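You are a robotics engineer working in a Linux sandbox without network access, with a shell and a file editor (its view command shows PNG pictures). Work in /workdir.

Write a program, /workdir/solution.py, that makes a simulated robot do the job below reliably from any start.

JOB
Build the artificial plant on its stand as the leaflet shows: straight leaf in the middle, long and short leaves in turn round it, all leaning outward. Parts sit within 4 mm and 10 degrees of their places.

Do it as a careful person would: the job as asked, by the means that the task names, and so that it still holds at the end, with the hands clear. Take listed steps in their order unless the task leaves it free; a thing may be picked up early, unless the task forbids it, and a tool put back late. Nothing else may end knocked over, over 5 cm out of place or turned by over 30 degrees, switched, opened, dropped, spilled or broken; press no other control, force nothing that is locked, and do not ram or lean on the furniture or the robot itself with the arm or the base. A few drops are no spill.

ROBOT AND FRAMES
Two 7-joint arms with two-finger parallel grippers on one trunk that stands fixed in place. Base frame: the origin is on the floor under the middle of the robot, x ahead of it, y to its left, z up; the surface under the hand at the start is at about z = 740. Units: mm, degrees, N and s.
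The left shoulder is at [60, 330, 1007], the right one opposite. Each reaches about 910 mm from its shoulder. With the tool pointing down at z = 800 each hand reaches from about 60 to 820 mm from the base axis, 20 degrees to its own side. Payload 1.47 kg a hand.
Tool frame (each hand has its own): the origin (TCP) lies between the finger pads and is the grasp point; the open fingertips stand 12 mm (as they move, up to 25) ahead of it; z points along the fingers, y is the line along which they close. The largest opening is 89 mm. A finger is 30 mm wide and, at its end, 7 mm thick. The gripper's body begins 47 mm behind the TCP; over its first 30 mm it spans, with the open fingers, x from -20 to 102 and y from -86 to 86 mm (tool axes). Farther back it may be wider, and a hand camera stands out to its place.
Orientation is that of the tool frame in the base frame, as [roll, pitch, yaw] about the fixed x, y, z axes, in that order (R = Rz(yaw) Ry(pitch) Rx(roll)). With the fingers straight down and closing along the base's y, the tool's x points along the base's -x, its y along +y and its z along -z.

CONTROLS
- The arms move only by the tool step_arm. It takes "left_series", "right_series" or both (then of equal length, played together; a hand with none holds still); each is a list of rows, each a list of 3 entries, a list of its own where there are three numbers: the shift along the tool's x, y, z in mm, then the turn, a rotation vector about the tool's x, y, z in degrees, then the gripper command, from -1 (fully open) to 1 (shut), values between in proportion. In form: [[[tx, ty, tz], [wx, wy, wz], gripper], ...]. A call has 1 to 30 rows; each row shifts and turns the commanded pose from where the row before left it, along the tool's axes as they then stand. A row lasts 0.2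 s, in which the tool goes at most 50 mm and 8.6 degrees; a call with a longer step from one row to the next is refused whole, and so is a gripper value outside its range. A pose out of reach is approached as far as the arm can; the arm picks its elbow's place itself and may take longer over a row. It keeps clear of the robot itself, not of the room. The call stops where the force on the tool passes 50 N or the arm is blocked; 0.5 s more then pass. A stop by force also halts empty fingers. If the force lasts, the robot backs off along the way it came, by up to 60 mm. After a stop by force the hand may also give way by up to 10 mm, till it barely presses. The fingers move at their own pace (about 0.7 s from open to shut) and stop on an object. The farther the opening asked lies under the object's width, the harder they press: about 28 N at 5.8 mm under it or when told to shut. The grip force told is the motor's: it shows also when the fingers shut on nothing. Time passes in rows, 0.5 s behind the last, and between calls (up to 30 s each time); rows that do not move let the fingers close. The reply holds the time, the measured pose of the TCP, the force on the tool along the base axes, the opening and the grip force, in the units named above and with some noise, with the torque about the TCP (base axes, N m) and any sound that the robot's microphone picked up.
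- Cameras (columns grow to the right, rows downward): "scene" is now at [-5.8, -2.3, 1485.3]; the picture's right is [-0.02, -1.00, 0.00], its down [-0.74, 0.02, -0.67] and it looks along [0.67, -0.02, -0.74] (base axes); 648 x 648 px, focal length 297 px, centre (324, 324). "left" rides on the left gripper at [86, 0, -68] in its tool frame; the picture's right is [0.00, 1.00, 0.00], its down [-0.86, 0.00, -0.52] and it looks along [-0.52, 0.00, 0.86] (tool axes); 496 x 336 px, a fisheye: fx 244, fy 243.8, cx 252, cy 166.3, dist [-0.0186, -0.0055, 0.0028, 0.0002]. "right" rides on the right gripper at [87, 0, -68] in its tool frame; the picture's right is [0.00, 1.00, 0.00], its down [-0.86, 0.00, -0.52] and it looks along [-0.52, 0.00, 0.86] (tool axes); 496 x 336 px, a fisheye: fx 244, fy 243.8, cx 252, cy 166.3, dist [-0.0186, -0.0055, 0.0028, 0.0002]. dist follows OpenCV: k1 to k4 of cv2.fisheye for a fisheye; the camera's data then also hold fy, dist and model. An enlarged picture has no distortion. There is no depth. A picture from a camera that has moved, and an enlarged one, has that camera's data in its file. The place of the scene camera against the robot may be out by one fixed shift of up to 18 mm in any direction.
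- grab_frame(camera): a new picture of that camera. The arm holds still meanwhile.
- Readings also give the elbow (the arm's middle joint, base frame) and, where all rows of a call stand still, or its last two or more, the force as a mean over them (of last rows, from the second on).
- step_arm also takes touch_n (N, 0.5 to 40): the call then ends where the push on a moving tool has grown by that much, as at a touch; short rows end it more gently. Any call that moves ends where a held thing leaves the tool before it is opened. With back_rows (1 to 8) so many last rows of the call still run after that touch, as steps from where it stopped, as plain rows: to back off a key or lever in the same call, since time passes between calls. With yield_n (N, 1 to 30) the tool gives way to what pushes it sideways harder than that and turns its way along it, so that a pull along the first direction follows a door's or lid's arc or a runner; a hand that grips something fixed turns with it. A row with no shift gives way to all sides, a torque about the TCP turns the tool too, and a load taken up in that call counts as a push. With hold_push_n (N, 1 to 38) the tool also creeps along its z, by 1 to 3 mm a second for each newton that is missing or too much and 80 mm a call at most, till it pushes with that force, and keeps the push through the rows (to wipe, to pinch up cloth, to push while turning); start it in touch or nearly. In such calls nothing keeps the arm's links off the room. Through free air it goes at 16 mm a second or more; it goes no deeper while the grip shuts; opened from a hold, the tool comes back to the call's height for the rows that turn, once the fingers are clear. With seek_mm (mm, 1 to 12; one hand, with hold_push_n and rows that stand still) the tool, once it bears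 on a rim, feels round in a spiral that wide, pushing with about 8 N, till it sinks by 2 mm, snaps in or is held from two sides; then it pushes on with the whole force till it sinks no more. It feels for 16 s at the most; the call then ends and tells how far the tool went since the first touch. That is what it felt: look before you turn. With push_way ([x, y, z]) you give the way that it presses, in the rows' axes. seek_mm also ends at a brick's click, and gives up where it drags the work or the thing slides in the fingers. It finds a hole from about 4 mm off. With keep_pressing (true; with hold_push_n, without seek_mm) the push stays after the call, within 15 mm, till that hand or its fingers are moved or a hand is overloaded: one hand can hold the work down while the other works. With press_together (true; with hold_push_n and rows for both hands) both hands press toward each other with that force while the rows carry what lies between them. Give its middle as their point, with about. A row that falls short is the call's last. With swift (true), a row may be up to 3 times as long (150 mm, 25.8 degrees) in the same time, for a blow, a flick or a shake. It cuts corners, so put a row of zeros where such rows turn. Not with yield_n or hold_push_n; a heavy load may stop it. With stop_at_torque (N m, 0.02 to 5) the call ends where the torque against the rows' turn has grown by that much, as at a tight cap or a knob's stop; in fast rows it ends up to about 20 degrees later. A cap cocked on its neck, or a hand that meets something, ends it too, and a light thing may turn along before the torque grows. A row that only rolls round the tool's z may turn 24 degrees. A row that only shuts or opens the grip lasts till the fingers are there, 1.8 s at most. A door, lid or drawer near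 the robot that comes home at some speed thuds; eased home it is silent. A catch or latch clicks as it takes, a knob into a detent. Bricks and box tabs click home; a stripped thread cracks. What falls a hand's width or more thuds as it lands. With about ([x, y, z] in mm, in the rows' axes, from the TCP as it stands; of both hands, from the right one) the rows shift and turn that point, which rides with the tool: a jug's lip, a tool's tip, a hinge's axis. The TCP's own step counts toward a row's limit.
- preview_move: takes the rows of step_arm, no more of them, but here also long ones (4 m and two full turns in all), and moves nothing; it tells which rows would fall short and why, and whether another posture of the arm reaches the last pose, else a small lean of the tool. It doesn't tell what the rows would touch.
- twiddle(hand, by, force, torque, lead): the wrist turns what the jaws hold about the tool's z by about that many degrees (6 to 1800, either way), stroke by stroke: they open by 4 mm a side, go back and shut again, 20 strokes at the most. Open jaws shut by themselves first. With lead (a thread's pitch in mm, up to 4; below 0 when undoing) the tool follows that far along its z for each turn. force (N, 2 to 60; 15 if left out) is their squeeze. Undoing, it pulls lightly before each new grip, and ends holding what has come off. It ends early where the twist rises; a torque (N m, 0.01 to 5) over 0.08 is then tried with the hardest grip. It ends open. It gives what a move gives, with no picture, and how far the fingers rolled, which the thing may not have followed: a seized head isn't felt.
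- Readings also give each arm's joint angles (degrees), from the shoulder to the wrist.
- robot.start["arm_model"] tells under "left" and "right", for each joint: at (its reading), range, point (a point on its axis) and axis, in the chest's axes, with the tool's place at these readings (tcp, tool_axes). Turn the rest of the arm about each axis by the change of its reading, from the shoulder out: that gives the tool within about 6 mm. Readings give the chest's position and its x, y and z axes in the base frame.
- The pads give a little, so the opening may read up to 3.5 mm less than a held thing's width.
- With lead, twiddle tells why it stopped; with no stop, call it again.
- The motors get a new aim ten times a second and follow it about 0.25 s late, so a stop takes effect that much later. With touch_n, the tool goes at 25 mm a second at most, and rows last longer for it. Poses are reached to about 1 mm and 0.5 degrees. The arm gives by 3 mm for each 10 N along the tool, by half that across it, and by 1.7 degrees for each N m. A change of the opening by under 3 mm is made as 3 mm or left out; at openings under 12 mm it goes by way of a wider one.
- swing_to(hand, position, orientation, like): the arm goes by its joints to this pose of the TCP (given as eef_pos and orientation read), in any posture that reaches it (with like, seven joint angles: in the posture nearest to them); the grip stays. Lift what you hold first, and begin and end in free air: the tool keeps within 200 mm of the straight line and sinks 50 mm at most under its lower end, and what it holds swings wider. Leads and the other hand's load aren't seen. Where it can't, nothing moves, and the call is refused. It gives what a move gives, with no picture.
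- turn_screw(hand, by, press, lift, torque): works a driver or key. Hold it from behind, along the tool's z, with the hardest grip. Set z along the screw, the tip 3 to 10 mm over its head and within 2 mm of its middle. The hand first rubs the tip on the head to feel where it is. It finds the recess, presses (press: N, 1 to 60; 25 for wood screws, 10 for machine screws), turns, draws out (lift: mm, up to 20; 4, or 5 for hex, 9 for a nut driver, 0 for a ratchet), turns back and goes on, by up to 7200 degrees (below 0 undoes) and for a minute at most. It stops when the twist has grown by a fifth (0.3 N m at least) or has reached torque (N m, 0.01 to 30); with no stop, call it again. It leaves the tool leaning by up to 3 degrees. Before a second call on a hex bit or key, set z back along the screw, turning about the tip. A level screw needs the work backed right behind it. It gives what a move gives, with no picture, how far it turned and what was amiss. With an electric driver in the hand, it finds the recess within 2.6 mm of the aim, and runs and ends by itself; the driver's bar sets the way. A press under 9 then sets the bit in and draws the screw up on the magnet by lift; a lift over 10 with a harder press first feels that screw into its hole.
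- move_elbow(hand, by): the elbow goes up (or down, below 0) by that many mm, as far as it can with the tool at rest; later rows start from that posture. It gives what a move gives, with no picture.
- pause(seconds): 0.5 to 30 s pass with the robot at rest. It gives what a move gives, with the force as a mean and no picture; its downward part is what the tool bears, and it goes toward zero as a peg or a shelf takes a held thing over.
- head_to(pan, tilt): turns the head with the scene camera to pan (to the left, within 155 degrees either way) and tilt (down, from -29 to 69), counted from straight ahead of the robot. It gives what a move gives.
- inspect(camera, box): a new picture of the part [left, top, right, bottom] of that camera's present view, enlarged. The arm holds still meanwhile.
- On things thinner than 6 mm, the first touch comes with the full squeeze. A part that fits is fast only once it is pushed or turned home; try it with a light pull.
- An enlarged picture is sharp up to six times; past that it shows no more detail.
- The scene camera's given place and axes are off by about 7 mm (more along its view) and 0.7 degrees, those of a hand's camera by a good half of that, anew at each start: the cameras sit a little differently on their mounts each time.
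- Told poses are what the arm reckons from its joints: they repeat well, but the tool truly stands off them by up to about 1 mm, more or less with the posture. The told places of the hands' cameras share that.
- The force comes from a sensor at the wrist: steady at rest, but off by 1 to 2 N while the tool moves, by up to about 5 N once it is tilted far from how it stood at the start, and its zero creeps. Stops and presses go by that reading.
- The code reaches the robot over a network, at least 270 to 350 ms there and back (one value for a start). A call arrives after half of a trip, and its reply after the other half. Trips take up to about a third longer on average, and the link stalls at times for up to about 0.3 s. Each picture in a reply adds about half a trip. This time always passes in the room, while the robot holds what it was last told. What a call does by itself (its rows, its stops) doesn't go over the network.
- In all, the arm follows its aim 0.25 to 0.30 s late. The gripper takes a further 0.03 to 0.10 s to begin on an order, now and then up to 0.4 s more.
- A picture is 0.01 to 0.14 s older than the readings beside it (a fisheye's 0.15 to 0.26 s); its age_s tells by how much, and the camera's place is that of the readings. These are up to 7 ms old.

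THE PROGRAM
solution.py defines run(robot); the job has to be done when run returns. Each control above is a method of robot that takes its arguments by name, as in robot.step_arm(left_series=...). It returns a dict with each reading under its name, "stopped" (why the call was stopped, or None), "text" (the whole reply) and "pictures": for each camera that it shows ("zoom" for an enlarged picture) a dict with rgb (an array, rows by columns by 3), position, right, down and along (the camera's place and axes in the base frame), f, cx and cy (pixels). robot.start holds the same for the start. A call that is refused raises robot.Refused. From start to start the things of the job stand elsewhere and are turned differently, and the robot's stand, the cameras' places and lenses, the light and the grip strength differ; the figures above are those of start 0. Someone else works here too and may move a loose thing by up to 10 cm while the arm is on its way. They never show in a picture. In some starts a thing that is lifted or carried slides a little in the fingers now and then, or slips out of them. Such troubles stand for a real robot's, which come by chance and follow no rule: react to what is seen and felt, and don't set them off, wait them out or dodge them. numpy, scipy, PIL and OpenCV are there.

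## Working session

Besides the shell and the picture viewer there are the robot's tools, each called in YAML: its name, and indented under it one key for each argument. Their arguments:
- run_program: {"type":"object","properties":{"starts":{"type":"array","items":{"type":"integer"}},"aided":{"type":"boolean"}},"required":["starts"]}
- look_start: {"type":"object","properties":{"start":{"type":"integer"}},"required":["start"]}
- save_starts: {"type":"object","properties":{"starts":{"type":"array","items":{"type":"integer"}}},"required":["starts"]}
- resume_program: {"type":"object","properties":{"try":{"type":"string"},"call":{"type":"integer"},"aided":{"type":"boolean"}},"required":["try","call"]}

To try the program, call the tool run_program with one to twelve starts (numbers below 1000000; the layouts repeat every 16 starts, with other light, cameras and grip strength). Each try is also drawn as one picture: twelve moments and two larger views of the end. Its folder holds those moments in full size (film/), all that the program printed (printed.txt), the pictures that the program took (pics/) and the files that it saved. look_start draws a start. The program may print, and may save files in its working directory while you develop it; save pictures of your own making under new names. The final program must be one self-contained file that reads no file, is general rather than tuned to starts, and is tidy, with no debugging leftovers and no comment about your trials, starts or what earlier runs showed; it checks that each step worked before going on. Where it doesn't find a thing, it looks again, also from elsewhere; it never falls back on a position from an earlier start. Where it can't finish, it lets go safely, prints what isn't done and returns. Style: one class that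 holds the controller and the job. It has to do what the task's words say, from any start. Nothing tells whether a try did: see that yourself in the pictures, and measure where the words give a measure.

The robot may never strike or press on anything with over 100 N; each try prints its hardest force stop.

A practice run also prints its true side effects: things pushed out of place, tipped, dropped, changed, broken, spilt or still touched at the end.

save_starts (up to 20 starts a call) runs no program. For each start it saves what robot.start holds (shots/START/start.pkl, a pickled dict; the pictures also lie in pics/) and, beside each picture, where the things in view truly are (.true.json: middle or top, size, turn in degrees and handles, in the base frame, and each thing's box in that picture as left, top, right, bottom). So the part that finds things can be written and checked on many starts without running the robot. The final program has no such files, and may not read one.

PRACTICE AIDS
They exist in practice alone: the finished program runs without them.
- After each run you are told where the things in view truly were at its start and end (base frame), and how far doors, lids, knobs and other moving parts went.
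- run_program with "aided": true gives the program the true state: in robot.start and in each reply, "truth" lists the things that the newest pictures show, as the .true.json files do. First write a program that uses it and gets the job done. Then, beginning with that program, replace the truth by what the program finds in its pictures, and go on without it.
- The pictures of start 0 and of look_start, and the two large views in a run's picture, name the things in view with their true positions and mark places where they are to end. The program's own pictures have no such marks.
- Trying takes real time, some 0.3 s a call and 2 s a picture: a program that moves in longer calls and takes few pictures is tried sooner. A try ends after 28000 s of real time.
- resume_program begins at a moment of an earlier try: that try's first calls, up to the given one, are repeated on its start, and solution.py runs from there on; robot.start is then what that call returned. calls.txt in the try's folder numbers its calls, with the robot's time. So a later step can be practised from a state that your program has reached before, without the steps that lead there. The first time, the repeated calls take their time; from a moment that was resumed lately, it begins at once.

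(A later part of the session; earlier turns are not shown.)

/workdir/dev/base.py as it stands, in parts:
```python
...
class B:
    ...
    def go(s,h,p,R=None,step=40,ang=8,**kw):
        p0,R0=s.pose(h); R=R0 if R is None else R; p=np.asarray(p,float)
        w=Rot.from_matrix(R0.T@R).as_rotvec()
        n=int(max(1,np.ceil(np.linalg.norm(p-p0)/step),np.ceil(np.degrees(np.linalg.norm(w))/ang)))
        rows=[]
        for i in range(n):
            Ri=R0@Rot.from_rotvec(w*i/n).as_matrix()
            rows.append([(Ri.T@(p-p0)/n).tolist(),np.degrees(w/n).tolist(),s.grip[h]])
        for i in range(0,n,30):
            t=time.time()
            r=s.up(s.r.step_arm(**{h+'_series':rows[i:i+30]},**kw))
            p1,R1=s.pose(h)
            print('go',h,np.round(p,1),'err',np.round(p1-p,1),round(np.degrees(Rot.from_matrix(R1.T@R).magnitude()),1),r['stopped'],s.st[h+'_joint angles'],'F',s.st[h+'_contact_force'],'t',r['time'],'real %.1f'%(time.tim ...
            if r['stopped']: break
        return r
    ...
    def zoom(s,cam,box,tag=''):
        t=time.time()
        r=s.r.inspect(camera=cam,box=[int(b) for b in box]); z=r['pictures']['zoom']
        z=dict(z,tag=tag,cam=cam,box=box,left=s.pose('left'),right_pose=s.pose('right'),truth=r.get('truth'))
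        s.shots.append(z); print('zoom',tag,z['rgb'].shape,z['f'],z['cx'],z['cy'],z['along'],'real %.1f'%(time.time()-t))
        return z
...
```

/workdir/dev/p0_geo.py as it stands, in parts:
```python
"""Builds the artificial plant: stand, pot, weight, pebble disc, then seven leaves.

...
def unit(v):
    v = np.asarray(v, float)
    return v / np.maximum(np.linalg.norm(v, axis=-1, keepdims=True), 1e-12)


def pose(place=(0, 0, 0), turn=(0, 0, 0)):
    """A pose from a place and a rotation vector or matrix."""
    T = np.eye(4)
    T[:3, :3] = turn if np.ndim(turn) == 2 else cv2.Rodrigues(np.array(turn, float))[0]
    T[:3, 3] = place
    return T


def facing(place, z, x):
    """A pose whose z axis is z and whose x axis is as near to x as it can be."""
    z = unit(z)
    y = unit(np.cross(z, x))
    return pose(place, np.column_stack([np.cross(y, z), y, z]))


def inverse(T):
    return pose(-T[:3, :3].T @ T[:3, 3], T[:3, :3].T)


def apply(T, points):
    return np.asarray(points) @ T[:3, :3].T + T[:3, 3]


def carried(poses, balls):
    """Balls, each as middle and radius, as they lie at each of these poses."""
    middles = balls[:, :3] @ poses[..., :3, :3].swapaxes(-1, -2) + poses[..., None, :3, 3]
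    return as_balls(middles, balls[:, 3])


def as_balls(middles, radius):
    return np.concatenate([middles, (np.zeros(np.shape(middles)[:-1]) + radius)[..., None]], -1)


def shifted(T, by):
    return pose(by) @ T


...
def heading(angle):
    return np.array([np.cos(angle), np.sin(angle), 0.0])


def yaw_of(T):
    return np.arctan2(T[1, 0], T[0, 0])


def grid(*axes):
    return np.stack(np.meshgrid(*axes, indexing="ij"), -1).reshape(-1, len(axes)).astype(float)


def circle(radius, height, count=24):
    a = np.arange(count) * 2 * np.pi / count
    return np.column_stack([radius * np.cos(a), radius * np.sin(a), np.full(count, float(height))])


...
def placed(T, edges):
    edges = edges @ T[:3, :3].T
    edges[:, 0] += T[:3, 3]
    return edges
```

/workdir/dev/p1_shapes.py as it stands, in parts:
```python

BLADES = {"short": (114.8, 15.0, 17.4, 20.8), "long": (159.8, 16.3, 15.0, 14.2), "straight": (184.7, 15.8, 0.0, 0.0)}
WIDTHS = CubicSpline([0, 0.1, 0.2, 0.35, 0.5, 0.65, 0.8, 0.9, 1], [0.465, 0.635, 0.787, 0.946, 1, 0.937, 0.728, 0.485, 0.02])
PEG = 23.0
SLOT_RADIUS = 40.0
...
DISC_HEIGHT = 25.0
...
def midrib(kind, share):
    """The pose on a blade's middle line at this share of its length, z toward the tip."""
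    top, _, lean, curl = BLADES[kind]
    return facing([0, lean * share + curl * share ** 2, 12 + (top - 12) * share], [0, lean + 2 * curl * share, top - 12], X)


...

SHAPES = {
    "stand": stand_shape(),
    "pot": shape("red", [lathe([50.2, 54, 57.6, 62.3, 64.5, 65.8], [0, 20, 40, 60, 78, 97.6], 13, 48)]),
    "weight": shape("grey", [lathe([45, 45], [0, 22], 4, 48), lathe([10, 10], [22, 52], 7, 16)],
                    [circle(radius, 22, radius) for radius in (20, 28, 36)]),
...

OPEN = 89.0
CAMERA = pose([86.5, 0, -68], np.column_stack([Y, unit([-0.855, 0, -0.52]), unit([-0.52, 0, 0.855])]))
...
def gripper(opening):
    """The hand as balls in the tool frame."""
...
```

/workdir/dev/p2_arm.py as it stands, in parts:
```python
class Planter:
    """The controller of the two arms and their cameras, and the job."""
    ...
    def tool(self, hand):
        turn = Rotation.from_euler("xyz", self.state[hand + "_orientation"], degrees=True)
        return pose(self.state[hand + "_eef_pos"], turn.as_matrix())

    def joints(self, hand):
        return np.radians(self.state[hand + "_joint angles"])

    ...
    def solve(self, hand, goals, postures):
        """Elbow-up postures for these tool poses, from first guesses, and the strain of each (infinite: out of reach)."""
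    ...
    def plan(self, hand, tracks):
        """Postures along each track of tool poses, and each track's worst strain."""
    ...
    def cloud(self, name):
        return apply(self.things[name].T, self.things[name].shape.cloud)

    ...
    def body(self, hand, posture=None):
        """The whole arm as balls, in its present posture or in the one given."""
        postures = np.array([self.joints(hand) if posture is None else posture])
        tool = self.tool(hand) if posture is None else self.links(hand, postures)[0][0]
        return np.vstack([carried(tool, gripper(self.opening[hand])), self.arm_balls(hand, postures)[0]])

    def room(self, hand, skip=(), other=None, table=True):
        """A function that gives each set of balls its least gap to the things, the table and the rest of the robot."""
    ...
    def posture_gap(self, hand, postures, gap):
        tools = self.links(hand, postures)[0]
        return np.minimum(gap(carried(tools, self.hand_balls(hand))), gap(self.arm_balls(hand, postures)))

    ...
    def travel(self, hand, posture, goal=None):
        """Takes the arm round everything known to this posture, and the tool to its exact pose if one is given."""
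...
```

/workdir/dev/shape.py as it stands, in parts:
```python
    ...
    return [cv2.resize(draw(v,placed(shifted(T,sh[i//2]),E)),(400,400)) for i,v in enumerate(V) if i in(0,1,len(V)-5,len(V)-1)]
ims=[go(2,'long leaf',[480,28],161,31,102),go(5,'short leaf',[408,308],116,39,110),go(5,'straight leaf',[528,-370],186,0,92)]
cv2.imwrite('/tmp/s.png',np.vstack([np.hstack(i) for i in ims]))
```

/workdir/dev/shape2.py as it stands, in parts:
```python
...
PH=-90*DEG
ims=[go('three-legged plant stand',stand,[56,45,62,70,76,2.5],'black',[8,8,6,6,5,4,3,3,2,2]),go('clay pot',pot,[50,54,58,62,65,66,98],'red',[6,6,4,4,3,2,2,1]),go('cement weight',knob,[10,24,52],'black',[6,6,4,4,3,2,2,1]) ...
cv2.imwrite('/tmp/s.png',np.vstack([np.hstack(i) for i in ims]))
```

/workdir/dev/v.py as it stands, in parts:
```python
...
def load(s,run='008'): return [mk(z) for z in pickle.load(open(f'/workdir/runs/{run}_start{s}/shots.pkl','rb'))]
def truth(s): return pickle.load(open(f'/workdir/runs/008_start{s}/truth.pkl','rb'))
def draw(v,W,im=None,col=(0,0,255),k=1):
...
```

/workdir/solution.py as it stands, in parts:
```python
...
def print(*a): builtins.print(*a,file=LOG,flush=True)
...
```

View /tmp/s.png

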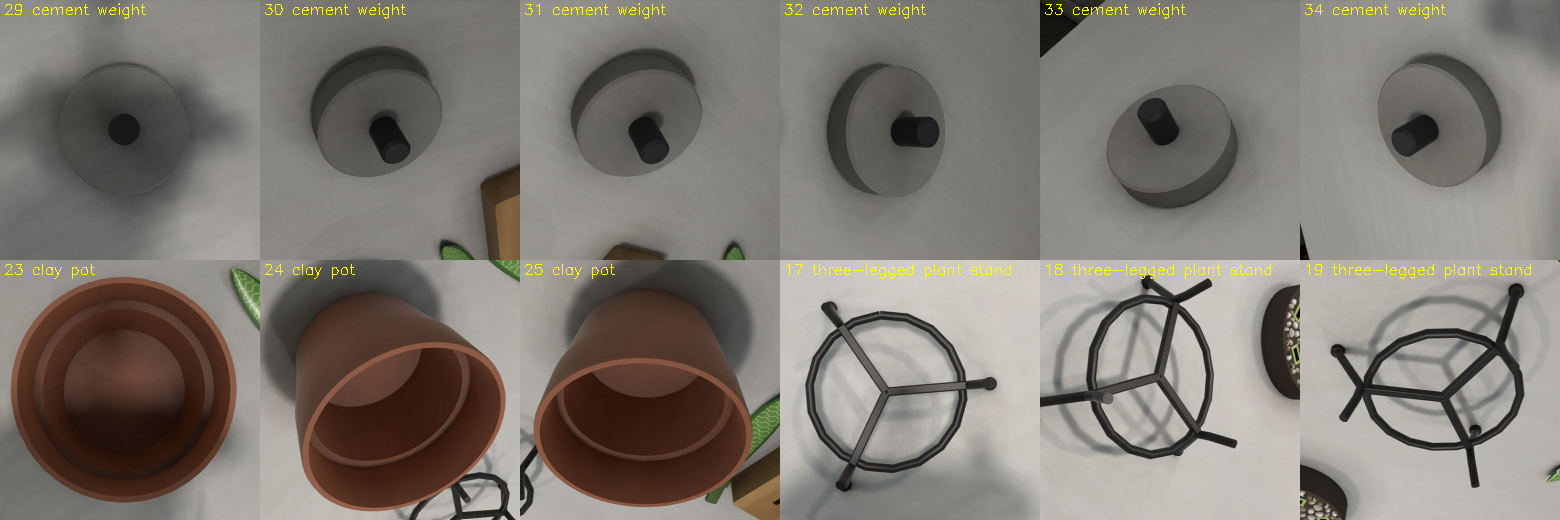

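```bash
cd /workdir; python - <<'E'
p='dev/p1_shapes.py'; s=open(p).read()
s=s.replace('"weight": shape("grey"','"weight": shape("dark"')
s=s.replace('''SHAPES = {''','''def board(across, up):
    """A point of the leaflet's sloping board, from the middle of its lower edge."""
    return np.multiply.outer(across, Y) + np.multiply.outer(up, [0.5, 0, 0.866])


def leaflet_shape():
    across, up, depth = grid(np.linspace(-210, 210, 43), np.linspace(0, 306, 31), np.linspace(0, 1, 14)).T
    points = board(across, up) + np.outer(depth * (193 - up * 0.6), X)
    return SimpleNamespace(cloud=points[(depth == 0) | (abs(across) == 210)])


SHAPES = {
    "leaflet": leaflet_shape(),''')
s=s.replace('''OPEN = 89.0''','''# What marks a thing from above: a height, and rings (colour, inner and outer radius, weight) at that height.
TARGETS = {
    "disc": (DISC_HEIGHT, [("dark", 0, 56, 1), ("dark", 64, 80, -1), ("green", 33, 47, 2), ("red", 0, 56, -1)]),
    "pot": (97, [("red", 0, 62, 1), ("red", 72, 90, -1)]),
    "weight": (50, [("dark", 0, 8, 1), ("dark", 18, 40, -1), ("green", 0, 25, -2), ("red", 0, 40, -1)]),
    "stand": (36.5, [("dark", 49, 55, 1), ("dark", 36, 44, -0.5), ("dark", 60, 68, -0.5)]),
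}
SYMMETRY = {"disc": 60 * DEG, "stand": 120 * DEG}
# Patches of colour in the leaflet's drawings: colour, place across and up the board.
PRINT = [("red", 83, 202), ("red", -20, 51), ("green", -20, 95), ("green", -141, 104), ("green", -113, 85),
         ("green", -111, 51), ("green", -171, 51), ("green", -141, 35), ("green", 170, 93), ("green", 80, 90)]
CELL = 3.0
CELLS = grid(np.arange(200, 1060, CELL), np.arange(-690, 690, CELL), [TABLE]).reshape(-1, 460, 3).astype(np.float32)
FLAT = np.array([10, 10, 0, 0, 0, 0.2])
FREE = np.array([10, 10, 10, 0.2, 0.2, 0.2])

OPEN = 89.0''')
open(p,'w').write(s)
E
cat > dev/p3_eye.py <<'E'

    # Pictures

    def snap(self, hand, box, skip=()):
        """An enlarged picture as maps of colours, with how near the robot and the things not skipped come in it."""
        shot = self.robot.inspect(camera=hand, box=[int(edge) for edge in box])["pictures"]["zoom"]
        light = np.log(cv2.GaussianBlur(shot["rgb"].astype(np.float32), (0, 0), 0.7) + 12)
        tint = light @ np.float32([-1.5, 2.5, -1])
        green, red = np.clip((tint - 0.1) / 0.45, 0, 1), np.clip(-tint / 0.3, 0, 1)
        warmth = light[..., 0] - light[..., 2]
        maps = {"green": green, "red": red, "not red": 1 - red, "dark": -light.mean(2) / 0.9,
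                "wood": np.clip((warmth - 0.4) / 0.3, 0, 1) * (red < 0.5) * (green < 0.5)}
        told = facing(shot["position"], shot["along"], shot["right"])
        view = SimpleNamespace(hand=hand, told=told, camera=told @ self.mount[hand], maps=maps, focal=shot["f"],
                               centre=np.array([shot["cx"], shot["cy"]]) - 0.5, size=light.shape[:2])
        view.robot = np.vstack([self.body(OTHER[hand]), carried(self.tool(hand), gripper(self.state[hand + "_grip_width"])[:-6])])
        return self.shade(view, skip)

    def shade(self, view, skip=()):
        balls = np.vstack([view.robot] + [as_balls(self.cloud(name), 2.5 if thing.kind in BLADES else 5)
                                          for name, thing in self.things.items() if name not in skip])
        pixels, depths = self.project(view, balls[:, :3])
        radii = balls[:, 3] * view.focal / np.maximum(depths, 1)
        inside = (depths > 25) & (abs(pixels - view.size[0] / 2).max(1) < view.size[0] / 2 + radii)
        view.depth = np.full(view.size, 1e4, np.float32)
        for k in sorted(np.flatnonzero(inside), key=lambda k: -depths[k]):
            cv2.circle(view.depth, (int(pixels[k, 0]), int(pixels[k, 1])), int(radii[k] + 1), float(depths[k]), -1)
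        return view

    @staticmethod
    def project(view, points):
        back = inverse(view.camera).astype(points.dtype)
        local = (points.reshape(-1, 3) @ back[:3, :3].T + back[:3, 3]).reshape(points.shape)
        return local[..., :2] * (view.focal / np.maximum(local[..., 2:], 1)) + view.centre.astype(points.dtype), local[..., 2]

    def sample(self, view, colour, points):
        """The colour's value at a table of points; not a number where they are hidden or outside the picture."""
        pixels, depths = self.project(view, points)
        pixels = pixels.astype(np.float32)
        values = cv2.remap(view.maps[colour], pixels, None, cv2.INTER_LINEAR, borderValue=np.nan)
        values[depths > cv2.remap(view.depth, pixels, None, cv2.INTER_NEAREST) + 12] = np.nan
        return values

    def blend(self, views, colour, points, least=1):
        """The colour's mean over the views that show each point, if there are enough of them."""
        values = np.array([self.sample(view, colour, points) for view in views])
        seen = np.isfinite(values).sum(0)
        return np.where(seen >= least, np.nansum(values, 0) / np.maximum(seen, 1), np.nan).astype(np.float32)

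    def peek(self, hand, point, radius, skip=()):
        """A picture of a point's surroundings from where the hand is."""
        local = apply(inverse(self.tool(hand) @ CAMERA), point)
        distance = np.linalg.norm(local)
        middle = np.array([252, 166]) + 242 * np.arccos(local[2] / distance) * unit(local[:2])
        half = max(244 * np.arctan(radius / distance), 30)
        middle = np.clip(middle, 30, [466, 306])
        return self.snap(hand, np.clip(np.r_[middle - half, middle + half], 0, [496, 336, 496, 336]), skip)

    def look(self, hand, point, radius, skip=(), ways=(-Z,), distance=270.0, earlier=(), roll=None):
        """Takes the hand's camera to where it sees the point well, nearly along one of the ways and not as earlier."""
        ways, count = unit(ways), 240
        rays = unit(ways[self.random.integers(len(ways), size=count)]
                    + self.random.normal(size=(count, 3)) * self.random.uniform(0, 0.6, (count, 1)))
        ranges = distance * self.random.uniform(1, 1.4, count)
        tools = np.array([facing(point - ray * far, ray, heading(self.random.uniform(0, 7)))
                          for ray, far in zip(rays, ranges)]) @ inverse(CAMERA)
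        postures, cost = self.plan(hand, tools[:, None])
        postures = postures[:, 0]
        sight = self.room(hand, skip, table=False)(as_balls(point - rays[:, None] * np.arange(22, distance, 10)[:, None], 0))
        cost += 0.3 * abs(postures - self.joints(hand)).max(1) * (roll is None) + ranges / distance
        cost += 3 * np.arccos(np.minimum((rays @ ways.T).max(1), 1)) + np.maximum(16 - sight, 0) / 4
        if roll is not None:
            cost += abs(postures[:, 6] - roll)
        for view in earlier:
            cost += 4 * np.exp((rays @ unit(point - view.camera[:3, 3]) - 1) / 0.1)
        cost[(self.posture_gap(hand, postures, self.room(hand)) < 22) | (rays[:, 2] > -0.35)] = np.inf
        for k in np.argsort(cost)[:4]:
            if np.isfinite(cost[k]) and self.travel(hand, postures[k]):
                return [self.peek(hand, point, radius, skip)]
        return []

    # Fitting shapes to pictures

    @staticmethod
    def outline(view, edges):
        """The points of a shape's outline in a view, and the outward direction at each."""
        rays = edges[:, 0] - view.camera[:3, 3]
        first, second = np.einsum("nij,nj->in", edges[:, 1:], rays)
        on = first * second < 0
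        return edges[on, 0], unit(edges[on, 1] * abs(second[on, None]) + edges[on, 2] * abs(first[on, None]))

    def borders(self, view, colour, edges, span):
        """Where the colour ends, within a span of each outline point that shows: point, direction, offset, contrast."""
        points, ways = self.outline(view, edges)
        steps = np.linspace(-span, span, 17)
        values = self.sample(view, colour, points[:, None] + ways[:, None] * steps[:, None])
        shown = np.isfinite(values[:, 6:11]).all(1)
        falls = np.nan_to_num(values[shown, :-2] - values[shown, 2:])
        steepest = np.argmax(falls * (1 - 0.5 * (steps[1:-1] / span) ** 2), 1)
        falls = np.maximum(falls, 0) * (abs(np.arange(15) - steepest[:, None]) <= 2)
        offsets = falls ** 2 @ steps[1:-1] / ((falls ** 2).sum(1) + 1e-9)
        return np.column_stack([points[shown], ways[shown], offsets, np.minimum(falls.sum(1) / 2, 1)])

    def fit(self, shape, T, views, spans, slack, colour=None):
        """The pose near T at which the shape's outline lies on the pictures' borders, and how much of it does."""
        for span in spans:
            edges = placed(T, shape.edges)
            found = np.vstack([self.borders(view, colour or shape.colour, edges, span) for view in views])
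            points, ways, offsets, contrast = found[:, :3], found[:, 3:6], found[:, 6], found[:, 7]
            J, change = np.hstack([ways, np.cross(points - T[:3, 3], ways)]) * slack, np.zeros(6)
            for _ in range(3):
                weights = contrast ** 2 / (1 + (4 * (offsets - J @ change) / span) ** 2)
                change = np.linalg.solve(J.T @ (J * weights[:, None]) + np.eye(6) * (span / 2) ** 2, J.T @ (weights * offsets))
            change *= slack
            T = pose(T[:3, 3] + change[:3], pose(turn=change[3:])[:3, :3] @ T[:3, :3])
        return T, (contrast * np.exp(-(2 * offsets / span) ** 2)).sum() / (len(offsets) + 15)

    def scan(self, kind, T, views, span):
        """The level shift and turn of an upright thing at which its outline has the most contrast."""
        shape, found = SHAPES[kind], []
        shifts = grid(*[np.arange(-span, span + 1, 2)] * 2, [0]).astype(np.float32)[:, None]
        for angle in np.arange(-0.5, 0.5, 1 / 20) * SYMMETRY[kind] if kind in SYMMETRY else [0]:
            turned, total = T @ pose(turn=angle * Z), 0
            for view in views:
                points, ways = (part[::len(part) // 100 + 1] for part in self.outline(view, placed(turned, shape.edges)))
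                inner, outer = (self.sample(view, shape.colour, shifts + np.float32(points + ways * k)) for k in (-1.5, 1.5))
                total = total + np.nansum(np.minimum(inner - outer, 0.8), 1)
            found.append((total.max(), shifted(turned, shifts[total.argmax(), 0])))
        return max(found, key=lambda each: each[0])[1]

    def showing(self, views, point, most=5):
        """The views that show the point's surroundings, the nearest first."""
        probes = point + circle(25, 0, 6)[None]
        views = [view for view in views if np.isfinite(self.sample(view, "dark", probes)).mean() > 0.6]
        return sorted(views, key=lambda view: np.linalg.norm(view.camera[:3, 3] - point))[:most]

    # Finding things

    def enter(self, name, kind, T, shape=None):
        self.things[name] = SimpleNamespace(kind=kind, shape=shape or SHAPES[kind], T=T, hand=None, hold=None, done=False)

    def find_table(self, views):
        """How far inside the table's edge each cell lies."""
        dark = self.blend(views, "dark", CELLS)
        bright = ndimage.binary_opening(dark < np.nanpercentile(dark, 40) + 0.7, iterations=2)
        labels = ndimage.label(bright & (self.blend(views, "green", CELLS) < 0.15))[0]
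        top = labels == np.bincount(labels[labels > 0]).argmax()
        inside = cv2.fillConvexPoly(np.zeros(top.shape, np.uint8), cv2.convexHull(np.argwhere(top)[:, ::-1]), 1)
        self.inset = ndimage.distance_transform_edt(np.pad(inside, 1))[1:-1, 1:-1] * CELL

    def find_upright(self, kind, views, alone=False):
        """Looks all over the table for the stand, the pot, the weight or the disc; alone judges by single views."""
        height, rings = TARGETS[kind]
        radius, score, layers = np.hypot(*np.mgrid[-30:31, -30:31]) * CELL, 0, {}
        for colour, inner, outer, weight in rings:
            if colour not in layers:
                layer = self.blend(views, colour, CELLS + np.float32(height * Z))
                layers[colour] = np.nan_to_num(layer, nan=np.nanmedian(layer))
            ring = np.float32((radius >= inner) & (radius <= outer))
            score = score + weight * cv2.filter2D(layers[colour], -1, ring / ring.sum())
        peaks = (score == ndimage.maximum_filter(score, 15)) & (self.inset > 25)
        found = [(None, 0)]
        for cell in CELLS[peaks][np.argsort(-score[peaks])[:4]]:
            T = pose(cell + (kind == "disc") * DISC_HEIGHT * Z)
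            near = self.showing(views, cell + height * Z, 1 if alone else 4)
            if near:
                found.append(self.fit(SHAPES[kind], self.scan(kind, T, near, 14 if alone else 6), near, [3, 2.5, 2.5], FLAT))
        T, match = max(found, key=lambda each: each[1])
        self.log(kind, [round(f[1], 2) for f in found[1:]])
        if match > 0.25:
            self.enter(kind, kind, T)

    def find_leaflet(self, views):
        places, found = CELLS[len(CELLS) // 2::2, ::2], []
        for angle in np.arange(-24, 25, 4) * DEG:
            T = pose(turn=angle * Z)
            score = sum(cv2.blur(np.nan_to_num(self.blend(views, colour, places + np.float32(apply(T, board(across, up))))), (2, 2))
                        for colour, across, up in PRINT)
            found.append((score.max(), shifted(T, places.reshape(-1, 3)[score.argmax()])))
        match, T = max(found, key=lambda each: each[0])
        self.log("leaflet", match)
        if match > 0.35 * len(PRINT):
            self.enter("leaflet", "leaflet", T)

    def find_racks(self, views):
        wood = ndimage.binary_opening(self.blend(views, "wood", CELLS + np.float32(28 * Z)) > 0.6, iterations=2)
        labels, count = ndimage.label(ndimage.binary_closing(wood, np.ones((13, 13))) & (self.inset > 0))
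        for label in range(1, count + 1):
            if (labels == label).sum() * CELL ** 2 > 3000:
                middle, size, angle = cv2.minAreaRect(CELLS[labels == label][:, :2].copy())
                points = grid(*[np.linspace(-side / 2, side / 2, int(side / 6) + 2) for side in size], [2, 10, 19, 28])
                rim = (abs(points[:, :2]) == np.divide(size, 2)).any(1)
                self.enter(f"rack {label}", "rack", pose([*middle, TABLE], angle * DEG * Z),
                           SimpleNamespace(cloud=points[rim | (points[:, 2] == 28)]))

    def green_space(self, views):
        """The points of space that are green in nearly every view that shows them."""
        cells, points = CELLS[self.inset > 0], []
        for height in np.arange(4, 215, 4):
            layer = (cells + np.float32(height * Z))[:len(cells) // 100 * 100].reshape(-1, 100, 3)
            points.append(layer[self.blend(views, "green", layer, 2) > 0.68])
        points = np.vstack(points).astype(float)
        for name, thing in self.things.items():
            if thing.kind == "disc" or thing.kind == "leaflet" or thing.done:
                points = points[cKDTree(self.cloud(name)).query(points)[0] > (6 if thing.kind == "disc" else 16)]
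        return points

    def streak(self, points):
        """Which of the points lie along the best straight run of them."""
        ends = points[self.random.integers(len(points), size=(2, 3000))]
        ends = ends[:, abs(np.linalg.norm(ends[1] - ends[0], axis=1) - 90) < 60][:, :250]
        best = np.linalg.norm(points - points[0], axis=1) < 20
        for start, end in zip(*ends):
            relative = points - (start + end) / 2
            along = relative @ unit(end - start)
            near = ((relative ** 2).sum(1) - along ** 2 < 13 ** 2) & (abs(along) < 130)
            if near.sum() > best.sum():
                runs = ndimage.label(np.histogram(along[near], 26, (-130, 130))[0])[0]
                run = runs[np.clip((along + 130) // 10, 0, 25).astype(int)]
                near &= run == np.bincount(run[near]).argmax()
                best = near if near.sum() > best.sum() else best
        return best

    def best_leaf(self, guesses, views):
        """The kind, pose and match of the guess that fits best."""
        fits = [(kind, T, 0) for kind, T in guesses]
        for spans, keep in (([12, 9, 6], 10), ([6, 4, 4, 3], 3), ([3, 2.5, 2, 2], 1)):
            fits = [(kind, *self.fit(SHAPES[kind], T, views, spans, FREE)) for kind, T, _ in fits]
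            fits = [(kind, T, match - max(TABLE - 3 - apply(T, SHAPES[kind].cloud)[:, 2].min(), 0) / 40) for kind, T, match in fits]
            fits = sorted(fits, key=lambda each: -each[2])[:keep]
        return fits[0]

    @staticmethod
    def leaf_guesses(kinds, middle, axis, shifts=(0,)):
        """Leaves of these kinds along an axis through this middle, in several turns about it."""
        for kind in kinds:
            chord = facing(midrib(kind, 0.42)[:3, 3], midrib(kind, 1)[:3, 3] + PEG * Z, X)
            for roll in np.arange(0, 180 if kind == "straight" else 360, 60) * DEG:
                for shift in shifts:
                    yield kind, facing(middle, axis, np.cross(axis, Z + 0.2 * X)) @ pose(shift * Z, roll * Z) @ inverse(chord)

    def find_leaves(self, views):
        """Explains the green in the views by leaves, the plainest first."""
        points = self.green_space(views)
        for _ in range(16):
            wanted = [kind for kind, count in LEAVES.items() if len(self.named(kind)) < count]
            if not wanted or len(points) < 30:
                break
            run = self.streak(points)
            middle = points[run].mean(0)
            axis, near = np.linalg.svd(points[run] - middle, full_matrices=False)[2][0], self.showing(views, middle, 6)
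            kind, T, match = self.best_leaf([guess for way in (axis, -axis) for guess in self.leaf_guesses(BLADES, middle, way)], near)
            self.log("leaf", len(points), run.sum(), middle.round(), axis.round(2), len(near), kind, round(match, 2))
            if match > 0.45 and kind in wanted:
                name = next(name for name in (f"{kind} leaf {k}" for k in (1, 2, 3)) if name not in self.things)
                self.enter(name, kind, T)
                rays = [cKDTree(unit(self.cloud(name) - view.camera[:3, 3])).query(unit(points - view.camera[:3, 3]))[0] for view in near]
                run = np.mean(np.array(rays) < 0.012, 0) > 0.45
            points = points[~run]

    def named(self, kind):
        return [name for name, thing in self.things.items() if thing.kind == kind]

    # Calibration of the hands' cameras

    def disc_marks(self, view, T):
        """Where the six slots of a disc near T show in a view, or None."""
        T = self.fit(SHAPES["disc"], self.scan("disc", T, [view], 16), [view], [3, 2], FLAT)[0]
        T, match = self.fit(SHAPES["disc"], T, [view], [2, 1.5, 1, 1], FREE / 3)
        return self.project(view, apply(T, circle(SLOT_RADIUS, 0, 6)))[0] if match > 0.35 else None

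    def adjust(self, batches):
        """The cameras' places on their mounts, and the disc's in each batch of views, that agree best; and the misfit."""
        def errors(x):
            mounts, rows = {hand: pose(x[k:k + 3], x[k + 3:k + 6]) for hand, k in zip(SIDE, (0, 6))}, []
            for (T, views), change in zip(batches, x[12:].reshape(-1, 6)):
                slots = apply(T @ pose(change[:3], change[3:]), circle(SLOT_RADIUS, 0, 6))
                for view in views:
                    view.camera = view.told @ mounts[view.hand]
                    pixels, depths = self.project(view, slots)
                    error = (pixels - view.marks) * depths[:, None] / view.focal
                    rows += [error.mean(0) / 0.6, (error - error.mean(0)).ravel() / 0.15]
            return np.concatenate(rows + [x / scale])
        scale = np.concatenate([[4, 4, 4, 0.01, 0.01, 0.01]] * 2 + [[50, 50, 2, 0.02, 0.02, 1]] * len(batches))
        x = least_squares(errors, 0 * scale, x_scale=scale).x
        last = errors(x)[:-len(x)].reshape(-1, 14)[-len(batches[-1][1]):]
        mounts = {hand: pose(x[k:k + 3], x[k + 3:k + 6]) for hand, k in zip(SIDE, (0, 6))}
        return mounts, batches[-1][0] @ pose(x[-6:-3], x[-3:]), 0.6 * np.sqrt(np.mean(last[:, :2] ** 2))
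E
sed -i 's/^PEG = 23.0/LEAVES = {"short": 3, "long": 3, "straight": 1}\nPEG = 23.0/' dev/p1_shapes.py
cat > dev/off.py <<'E'
import pickle,time,sys
src=''.join(open(f'/workdir/dev/{p}.py').read() for p in('p0_geo','p1_shapes','p2_arm','p3_eye'))
import os
if os.path.exists('/workdir/dev/p4_job.py'): src+=open('/workdir/dev/p4_job.py').read()
open('/tmp/joined.py','w').write(src); exec(compile(src,'/tmp/joined.py','exec'))
np.set_printoptions(suppress=True,precision=1,linewidth=160)
class Fake:
    def __init__(s,st): s.start=st
    def inspect(s,**k): return {'pictures':{'zoom':s.shot}}
def fresh(s,verbose=False):
    P=Planter(Fake(pickle.load(open(f'/workdir/shots/{s}/start.pkl','rb')))); P.log=print if verbose else lambda *a:None
    P.rest={h:P.plan(h,facing([300,620*SIDE[h],1150],-Z,X)[None,None])[0][0,0] for h in SIDE}
    return P
def replay(P,z):
    for h,k in(('left','left'),('right','right_pose')):
        p,R=z[k]; P.state[h+'_eef_pos']=p; P.state[h+'_orientation']=Rotation.from_matrix(R).as_euler('xyz',degrees=True)
        P.state[h+'_joint angles']=np.degrees(P.rest[h])
    P.robot.shot=z; v=P.snap(z['cam'],[0,0,1,1]); v.rgb=z['rgb']; return v
KN={'three-legged plant stand':'stand','clay pot':'pot','cement weight':'weight','pebble disc':'disc','long leaf':'long','short leaf':'short','straight leaf':'straight'}
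def truth(s):
    import json,glob
    o={}
    for f in glob.glob(f'/workdir/shots/{s}/pics/*.true.json'):
        for t in json.load(open(f))['things']: o[t['name'],tuple(t['centre'])]=t
    if os.path.exists(f'/workdir/runs/008_start{s}/truth.pkl'):
        o={(t['name'],tuple(t['centre'])):t for t in pickle.load(open(f'/workdir/runs/008_start{s}/truth.pkl','rb'))}
    return list(o.values())
def mid(t):
    c=t.shape.cloud; return apply(t.T,(c.min(0)+c.max(0))/2)
def compare(P,tr):
    out=[]
    for t in tr:
        k=KN.get(t['name'])
        if not k: continue
        c=[(np.linalg.norm(mid(x)-t['centre']),n) for n,x in P.things.items() if x.kind==k]
        if not c or min(c)[0]>25: out.append(f"MISS {k} {t['centre']} tilt{t['tilt']}"); continue
        x=P.things[min(c)[1]]; dt=np.degrees(np.arccos(np.clip(x.T[2,2],-1,1)))-t['tilt']
        out.append(f"{k[:3]}:{min(c)[0]:.1f}"+(f"/{dt:.0f}" if k in BLADES else ''))
    return ' '.join(out)
def drawing(P,v,k=1):
    im=cv2.resize(v.rgb[...,::-1],None,fx=k,fy=k)
    for t in P.things.values():
        pts=P.outline(v,placed(t.T,t.shape.edges))[0] if hasattr(t.shape,'edges') else apply(t.T,t.shape.cloud)[::3]
        for p in P.project(v,pts)[0]:
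            if abs(p).max()<3000: cv2.circle(im,tuple(np.int32((p+.5)*k*16-8).tolist()),10,(0,0,255),-1,cv2.LINE_AA,4)
    return im
E
cat > /tmp/t.py <<'E'
exec(open('/workdir/dev/off.py').read())
for s in map(int,sys.argv[1].split(',')):
    t0=time.time(); P=fresh(s,len(sys.argv)>2); S=pickle.load(open(f'/workdir/runs/008_start{s}/shots.pkl','rb'))
    V=[replay(P,z) for z in S if z['tag']=='survey']; C=[replay(P,z) for z in S if z['tag']=='cal']
    P.find_table(V); P.find_upright('disc',V,True); T=P.things['disc'].T
    for v in C: v.marks=P.disc_marks(v,T)
    C=[v for v in C if v.marks is not None]
    P.mount,T2,mis=P.adjust([(T,C)]); print(s,'cal',len(C),round(mis,2),(T2-T)[:3,3],'edge',CELLS[P.inset>0].min(0)[:2],CELLS[P.inset>0].max(0)[:2],'%.1fs'%(time.time()-t0))
    for v in V: v.camera=v.told@P.mount[v.hand]
    P.things={}
    for k in TARGETS: P.find_upright(k,V)
    t1=time.time(); P.find_leaflet(V); t2=time.time(); P.find_racks(V)
    for v in V: P.shade(v)
    t3=time.time(); P.find_leaves(V); print('  ',compare(P,truth(s)),'| t %.1f %.1f %.1f'%(t1-t0,t2-t1,time.time()-t3))
    print('  ',[(n,t.T[:2,3].round().tolist(),round(yaw_of(t.T)/DEG),np.ptp(t.shape.cloud,axis=0).round().tolist()[:2]) for n,t in P.things.items() if t.kind in('rack','leaflet')])
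    pickle.dump((P.things,P.inset),open(f'/tmp/things{s}.pkl','wb'))
    cv2.imwrite(f'/tmp/d{s}.png',np.vstack([np.hstack([drawing(P,V[i]) for i in r]) for r in((4,5,12,13),(6,7,14,15))]))
E
export OMP_NUM_THREADS=1 OPENBLAS_NUM_THREADS=1; python /tmp/t.py 0,2 v 2>&1 | tail -60
```

```text
disc [np.float64(0.28), np.float64(0.08), np.float64(0.03), np.float64(0.04)]
0 cal 10 0.59 [ 1.1 -1.4  0.7] edge [ 254. -690.] [1058.  597.] 1.0s
disc [np.float64(0.29), np.float64(0.06), np.float64(0.02), np.float64(0.02)]
pot [np.float64(0.34), np.float64(0.01), np.float64(0.01)]
weight [np.float64(0.11), np.float64(0.04), np.float64(0.05), np.float64(0.04)]
stand [np.float64(0.3), np.float64(0.04), np.float64(0.04), np.float64(0.04)]
leaflet 6.5152154
leaf 22673 1754 [ 697. -294.  753.] [0.2 1.  0. ] 6 straight 0.08
leaf 20919 1811 [ 895. -487.  756.] [0.6 0.8 0. ] 2 straight 0.32
leaf 19108 1579 [894. 206. 791.] [-0.3 -0.8  0.5] 3 short 0.26
leaf 17529 1510 [ 768. -464.  758.] [-0.9  0.3  0.2] 6 long 0.27
leaf 16019 1297 [902. 194. 774.] [-0.3 -0.8  0.5] 3 short 0.35
leaf 14722 1106 [ 884. -481.  776.] [0.6 0.8 0.1] 2 straight 0.32
leaf 13616 1083 [663. 303. 751.] [1.  0.2 0. ] 6 short 0.28
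leaf 12533 974 [482.  29. 750.] [ 1.  -0.1  0. ] 4 short 0.24
leaf 11559 951 [ 717. -442.  928.] [-0.9  0.3  0.4] 2 short 0.3
leaf 10608 855 [909. 182. 759.] [ 0.3  0.9 -0.4] 4 short 0.36
leaf 9753 840 [ 680. -371.  757.] [-0.6 -0.8  0.1] 6 long 0.32
leaf 8913 768 [878. 196. 824.] [-0.4 -0.7  0.6] 3 long 0.2
leaf 8145 655 [ 726. -448.  750.] [ 1.  -0.2 -0.1] 6 short 0.21
leaf 7490 504 [ 908. -488.  746.] [ 0.5  0.8 -0. ] 2 straight 0.32
leaf 6986 641 [ 719. -221.  756.] [-0.5 -0.9  0.1] 6 long 0.28
leaf 6345 409 [ 732. -447.  943.] [-0.9  0.2  0.3] 2 short 0.27
   sta:23.4 pot:1.5 MISS weight [525.0, 340.0, 766.0] tilt0 dis:2.4 MISS long [713.0, -238.0, 748.0] tilt102 MISS short [664.0, 306.0, 751.0] tilt110 MISS long [681.0, -372.0, 746.0] tilt83 MISS short [919.0, 213.0, 751.0] tilt110 MISS long [759.0, -462.0, 748.0] tilt102 MISS short [487.0, 29.0, 751.0] tilt110 MISS straight [900.0, -493.0, 745.0] tilt92 | t 1.8 1.0 6.5
   [('leaflet', [851.0, -108.0], 4, [193.0, 420.0]), ('rack 1', [776.0, -321.0], 90, [222.0, 54.0]), ('rack 2', [806.0, 189.0], 90, [156.0, 54.0])]
disc [np.float64(0.31), np.float64(0.06), np.float64(0.03), np.float64(0.07)]
2 cal 10 0.39 [ 9.9 -5.2 -1.2] edge [ 248. -639.] [1058.  645.] 1.1s
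disc [np.float64(0.32), np.float64(0.05), np.float64(0.02), np.float64(0.06)]
pot [np.float64(0.32), np.float64(0.01), np.float64(0.01), np.float64(0.01)]
weight [np.float64(0.25), np.float64(0.07), np.float64(0.03)]
stand [np.float64(0.35), np.float64(0.09), np.float64(0.09), np.float64(0.03)]
leaflet 8.219309
leaf 19509 1927 [ 784. -393.  756.] [ 0.9  0.5 -0. ] 6 straight 0.29
leaf 17582 1955 [ 783. -212.  755.] [0.1 1.  0. ] 6 long 0.27
leaf 15627 1705 [477.  26. 758.] [0.3 0.9 0.1] 4 long 0.28
leaf 13922 1226 [739. 423. 752.] [ 0.2  1.  -0. ] 6 short 0.38
leaf 12696 1326 [768. 234. 822.] [0.2 0.  1. ] 4 short 0.38
leaf 11370 934 [700. 142. 753.] [ 0.2 -1.   0.1] 4 short 0.38
leaf 10436 906 [ 771. -207.  777.] [0.1 1.  0. ] 6 long 0.27
leaf 9530 875 [473.  28. 780.] [0.3 0.9 0.2] 4 long 0.28
leaf 8655 705 [ 741. -304.  910.] [-0.1  0.5  0.9] 2 long 0.19
leaf 7950 571 [ 768. -401.  766.] [0.8 0.6 0.2] 6 straight 0.29
leaf 7379 481 [702. 137. 770.] [-0.3  0.8  0.5] 4 short 0.38
leaf 6898 511 [708. 433. 932.] [-0.2 -0.7  0.7] 2 short 0.32
leaf 6387 435 [729. 422. 768.] [ 0.2  1.  -0.1] 6 short 0.38
leaf 5952 432 [491.  63. 747.] [0.3 0.9 0. ] 4 long 0.27
leaf 5520 372 [ 799. -397.  746.] [ 0.8  0.5 -0. ] 6 straight 0.29
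leaf 5148 340 [ 698. -395.  756.] [ 0.2 -0.9  0.3] 6 short 0.14
   sta:0.6 pot:0.5 MISS weight [559.0, 356.0, 766.0] tilt0 dis:0.7 MISS long [480.0, 28.0, 748.0] tilt102 MISS short [742.0, 427.0, 751.0] tilt110 MISS long [786.0, -216.0, 746.0] tilt83 MISS short [773.0, 235.0, 814.0] tilt2 MISS long [693.0, -367.0, 755.0] tilt90 MISS short [701.0, 144.0, 751.0] tilt110 MISS straight [790.0, -396.0, 745.0] tilt92 | t 2.0 0.9 6.6
   [('leaflet', [827.0, -30.0], 0, [193.0, 420.0]), ('rack 1', [724.0, -272.0], 90, [225.0, 57.0]), ('rack 2', [754.0, 234.0], 90, [168.0, 51.0])]
```

```bash
cd /workdir; python - <<'E'
p='dev/p3_eye.py'; s=open(p).read()
a=s.index('    def borders('); b=s.index('    def scan(')
s=s[:a]+'''    def borders(self, view, colour, edges, span):
        """Where the colour ends near each outline point that shows: point, direction, offset, contrast, span searched."""
        points, ways = self.outline(view, edges)
        span = np.hypot(span, 3.5 * np.linalg.norm(edges[0, 0] - view.camera[:3, 3]) / view.focal)
        steps = np.linspace(-span, span, 17)
        values = self.sample(view, colour, points[:, None] + ways[:, None] * steps[:, None])
        shown = np.isfinite(values[:, 6:11]).all(1)
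        falls = np.nan_to_num(values[shown, :-2] - values[shown, 2:])
        beside = abs(np.arange(15) - np.argmax(falls * (1 - 0.5 * (steps[1:-1] / span) ** 2), 1)[:, None])
        weights = np.maximum(falls, 0) ** 2 * (beside <= 2)
        offsets = weights @ steps[1:-1] / (weights.sum(1) + 1e-9)
        contrast = np.clip((falls * (beside <= 3)).sum(1) / 1.6, 0, 1)
        return np.column_stack([points[shown], ways[shown], offsets, contrast, np.full(len(offsets), span)])

    def fit(self, shape, T, views, spans, slack, colour=None):
        """The pose near T at which the shape's outline lies on the pictures' borders, and how much of it does."""
        for span in spans:
            edges = placed(T, shape.edges)
            found = np.vstack([self.borders(view, colour or shape.colour, edges, span) for view in views])
            points, ways, (offsets, contrast, searched) = found[:, :3], found[:, 3:6], found[:, 6:].T
            J = np.hstack([ways, np.cross(points - T[:3, 3], ways)]) * slack / searched[:, None]
            offsets, change = offsets / searched, np.zeros(6)
            for _ in range(3):
                weights = contrast ** 2 / (1 + (5 * (offsets - J @ change)) ** 2)
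                change = np.linalg.solve(J.T @ (J * weights[:, None]) + np.eye(6) / 4, J.T @ (weights * offsets))
            change *= slack
            T = pose(T[:3, 3] + change[:3], pose(turn=change[3:])[:3, :3] @ T[:3, :3])
        return T, (contrast * np.exp(-(3 * offsets) ** 2)).sum() / (len(offsets) + 15)

'''+s[b:]
s=s.replace('near, [3, 2.5, 2.5], FLAT)','near, [3, 1, 1], FLAT)')
s=s.replace('(([12, 9, 6], 10), ([6, 4, 4, 3], 3), ([3, 2.5, 2, 2], 1))','(([12, 8, 5], 10), ([5, 4, 3, 2], 3), ([2, 1, 1, 1], 1))')
s=s.replace('[view], [2, 1.5, 1, 1], FREE / 3)','[view], [2, 1, 0.5, 0.5], FREE / 3)')
a=s.index('    def streak('); b=s.index('    def best_leaf(')
s=s[:a]+'''    def streak(self, points):
        """Which of the points lie along the best straight run of them, low ones counting most."""
        worth = np.exp((TABLE - points[:, 2]) / 40) + 0.1
        ends = points[self.random.choice(len(points), (2, 4000), p=worth / worth.sum())]
        ends = ends[:, abs(np.linalg.norm(ends[1] - ends[0], axis=1) - 90) < 60][:, :250]
        best = np.linalg.norm(points - points[0], axis=1) < 20
        for start, end in zip(*ends):
            relative = points - (start + end) / 2
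            along = relative @ unit(end - start)
            near = ((relative ** 2).sum(1) - along ** 2 < 14 ** 2) & (abs(along) < 130)
            if worth @ near > worth @ best:
                runs = ndimage.label(np.histogram(along[near], 26, (-130, 130))[0])[0]
                run = runs[np.clip((along + 130) // 10, 0, 25).astype(int)]
                near &= run == np.bincount(run[near]).argmax()
                best = near if worth @ near > worth @ best else best
        return best

'''+s[b:]
open(p,'w').write(s)
E
export OMP_NUM_THREADS=1 OPENBLAS_NUM_THREADS=1; python /tmp/t.py 0,2 v 2>&1 | sed 's/np.float64//g' | tail -60
```

```text
disc [(0.57), (0.13), (0.06), (0.08)]
0 cal 10 0.59 [ 0.8 -0.9  0.7] edge [ 254. -690.] [1058.  597.] 1.0s
disc [(0.6), (0.11), (0.05), (0.04)]
pot [(0.65), (0.01), (0.02)]
weight [(0.42), (0.07), (0.09), (0.04)]
stand [(0.44), (0.05), (0.05), (0.06)]
leaflet 6.501209
leaf 22679 1810 [ 751. -456.  751.] [ 0.9 -0.4 -0. ] 6 long 0.62
leaf 20045 1919 [ 898. -487.  754.] [0.5 0.8 0. ] 2 straight 0.49
leaf 15244 1682 [ 712. -237.  753.] [ 0.4  0.9 -0. ] 6 long 0.62
leaf 13114 1570 [914. 206. 754.] [ 0.1  1.  -0.1] 3 short 0.71
leaf 7806 1435 [ 680. -376.  753.] [ 0.5  0.8 -0. ] 6 long 0.66
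leaf 5893 1122 [663. 303. 751.] [1.  0.2 0. ] 6 short 0.67
leaf 4741 1058 [483.  29. 751.] [ 1.  -0.1  0. ] 4 short 0.54
   sta:23.4 pot:1.4 wei:1.2 dis:2.0 lon:2.4/-0 sho:1.9/-0 lon:2.6/1 sho:2.8/1 lon:1.6/-0 sho:1.4/0 str:3.2/1 | t 1.8 1.0 4.9
   [('leaflet', [851.0, -108.0], 4, [193.0, 420.0]), ('rack 1', [776.0, -321.0], 90, [222.0, 54.0]), ('rack 2', [806.0, 189.0], 90, [156.0, 54.0])]
disc [(0.61), (0.1), (0.06), (0.13)]
2 cal 10 0.39 [ 9.8 -5.2 -1.2] edge [ 248. -639.] [1058.  645.] 1.2s
disc [(0.64), (0.09), (0.04), (0.13)]
pot [(0.57), (0.02), (0.02), (0.02)]
weight [(0.46), (0.11), (0.04)]
stand [(0.47), (0.13), (0.11), (0.05)]
leaflet 8.220983
leaf 19470 2009 [ 784. -211.  753.] [0.1 1.  0. ] 6 long 0.62
leaf 15899 1953 [ 780. -399.  752.] [ 0.9  0.5 -0.1] 6 straight 0.62
leaf 12803 1789 [480.  28. 754.] [0.3 0.9 0. ] 4 long 0.65
leaf 9380 1366 [737. 422. 753.] [ 0.2  1.  -0. ] 6 short 0.72
leaf 7559 1154 [703. 137. 752.] [ 0.2 -1.   0.1] 4 short 0.67
leaf 5598 1370 [768. 234. 822.] [0.2 0.  1. ] 4 short 0.65
leaf 3962 293 [ 696. -385.  751.] [ 0.2 -1.   0.1] 6 short 0.34
leaf 3669 779 [ 741. -302.  913.] [-0.1  0.5  0.8] 2 long 0.29
leaf 2890 158 [ 516. -220.  802.] [-0.4  0.2  0.9] 3 short 0.27
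leaf 2732 479 [708. 435. 932.] [ 0.2  0.6 -0.7] 2 long 0.48
   sta:0.6 pot:0.5 wei:0.5 dis:0.6 lon:4.0/-0 sho:2.7/0 lon:1.2/1 sho:1.5/-0 MISS long [693.0, -367.0, 755.0] tilt90 sho:0.6/-0 str:2.8/0 | t 2.2 1.1 5.6
   [('leaflet', [827.0, -30.0], 0, [193.0, 420.0]), ('rack 1', [724.0, -272.0], 90, [225.0, 57.0]), ('rack 2', [754.0, 234.0], 90, [168.0, 51.0])]
```

```bash
cd /workdir; export OMP_NUM_THREADS=1 OPENBLAS_NUM_THREADS=1; (python /tmp/t.py 1,3,5,7 > /tmp/o1 2>&1 &  python /tmp/t.py 8,10,12,14,15 > /tmp/o2 2>&1; wait); cat /tmp/o1 /tmp/o2 | sed "s/np.float64//g; s/\.0\b//g; s/'//g"
```

```text
1 cal 10 0.42 [ 4.2 -6.3 -0.4] edge [ 251. -642.] [1058.  648.] 1.2s
   sta:23 pot:1.4 wei:1.9 dis:2 lon:3/-0 sho:3.5/0 lon:1.9/1 sho:1.8/-0 lon:2.6/0 sho:2/0 str:3.5/0 | t 2.2 1.1 5.6
   [(leaflet, [827, 6], 0, [193, 420])]
3 cal 10 0.67 [-5.9  2.7  0.5] edge [ 248. -552.] [1058.  687.] 1.2s
   sta:22.1 pot:2.1 wei:2.1 dis:1.4 lon:2.2/-1 sho:1.7/-1 lon:2.3/0 sho:3.2/-1 lon:0.8/1 sho:2.2/-0 MISS straight [554, -323, 745] tilt92 | t 2.2 1.1 7.2
   [(leaflet, [833, 114], 0, [193, 420]), (rack 1, [740, -208], 0, [54, 219]), (rack 2, [755, 336], 90, [168, 54])]
5 cal 10 0.41 [5.  0.8 0.2] edge [ 251. -594.] [1058.  687.] 1.2s
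   sta:22.1 pot:0.7 MISS weight [641, 380, 766] tilt0 dis:1 lon:1.3/-0 sho:0.8/0 lon:3.5/-0 sho:1.1/-1 lon:3.2/-0 sho:1.5/-0 str:3.7/1 | t 2.2 1.1 5.3
   [(leaflet, [821, 54], 0, [193, 420]), (rack 1, [663, -231], 86, [224, 55]), (rack 2, [760, 225], 90, [156, 45])]
7 cal 10 0.21 [-3.2  7.  -0.2] edge [ 251. -663.] [1058.  645.] 1.0s
   sta:1.7 pot:0.7 MISS weight [541, 385, 766] tilt0 dis:0.8 lon:1.1/0 sho:6.2/-1 lon:2.3/0 sho:1.9/-0 lon:1.9/-0 sho:1.9/0 str:0.7/0 | t 2 1.2 6
   [(leaflet, [821, 0], 0, [193, 420]), (rack 1, [709, 303], 75, [135, 43])]
8 cal 8 0.35 [6.5 4.3 0.4] edge [ 251. -690.] [1058.  606.] 1.2s
   sta:19.8 pot:1.8 wei:2.1 MISS disc [541, -188, 761] tilt0 lon:1.8/1 sho:4.4/0 lon:1.9/-1 sho:3.4/-0 lon:3.2/-1 sho:2.7/0 str:3.6/0 dis:1.3 | t 2.2 1.2 6.7
   [(leaflet, [875, -48], 0, [193, 420]), (rack 1, [768, -323], 87, [221, 55]), (rack 2, [808, 198], 90, [138, 45])]
10 cal 10 0.6 [ 9.8  5.  -1.4] edge [ 251. -555.] [1058.  687.] 1.1s
   sta:23 pot:2.1 wei:2.2 dis:0.9 lon:4.6/-0 sho:1.9/0 lon:1.7/0 sho:2/-0 lon:1.9/1 sho:1.5/0 str:3.6/0 | t 2.1 1.1 6
   [(leaflet, [827, 108], 0, [193, 420]), (rack 1, [709, -152], 2, [54, 162])]
12 cal 9 0.6 [-4.4  1.3  2.1] edge [ 251. -657.] [1058.  657.] 1.1s
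   sta:1 pot:1 wei:2 dis:1.1 MISS long [651, -161, 748] tilt102 sho:1.6/-0 lon:0.5/0 MISS short [855, 217, 814] tilt2 MISS long [614, -329, 748] tilt102 MISS short [859, 162, 814] tilt2 str:2.3/0 | t 2 1.1 7.9
   [(leaflet, [809, -126], 0, [193, 420]), (rack 1, [725, -270], 90, [222, 54]), (rack 2, [837, 215], 4, [59, 171])]
14 cal 10 0.43 [ 0.1  6.5 -1.4] edge [ 251. -612.] [1058.  687.] 1.1s
   sta:23.5 pot:1.6 wei:2.3 dis:1.7 lon:2.8/-0 sho:3.7/0 MISS long [615, -306, 750] tilt99 MISS short [779, 324, 814] tilt2 lon:2.7/-0 sho:2.9/0 str:3.8/-0 | t 2.1 1.1 7.8
   [(leaflet, [827, 18], 0, [193, 420])]
15 cal 10 0.61 [-7.   2.7 -0.4] edge [ 251. -555.] [1058.  687.] 1.1s
   sta:1.6 pot:1.3 wei:0.7 dis:0.6 lon:3/0 sho:1.6/0 lon:1.6/-1 sho:1.7/1 lon:1.2/0 sho:2/-0 str:2/-0 | t 2 1.1 5.2
   [(leaflet, [821, 102], 0, [193, 420]), (rack 1, [757, -189], 2, [55, 224]), (rack 2, [756, 336], 90, [168, 51])]
```

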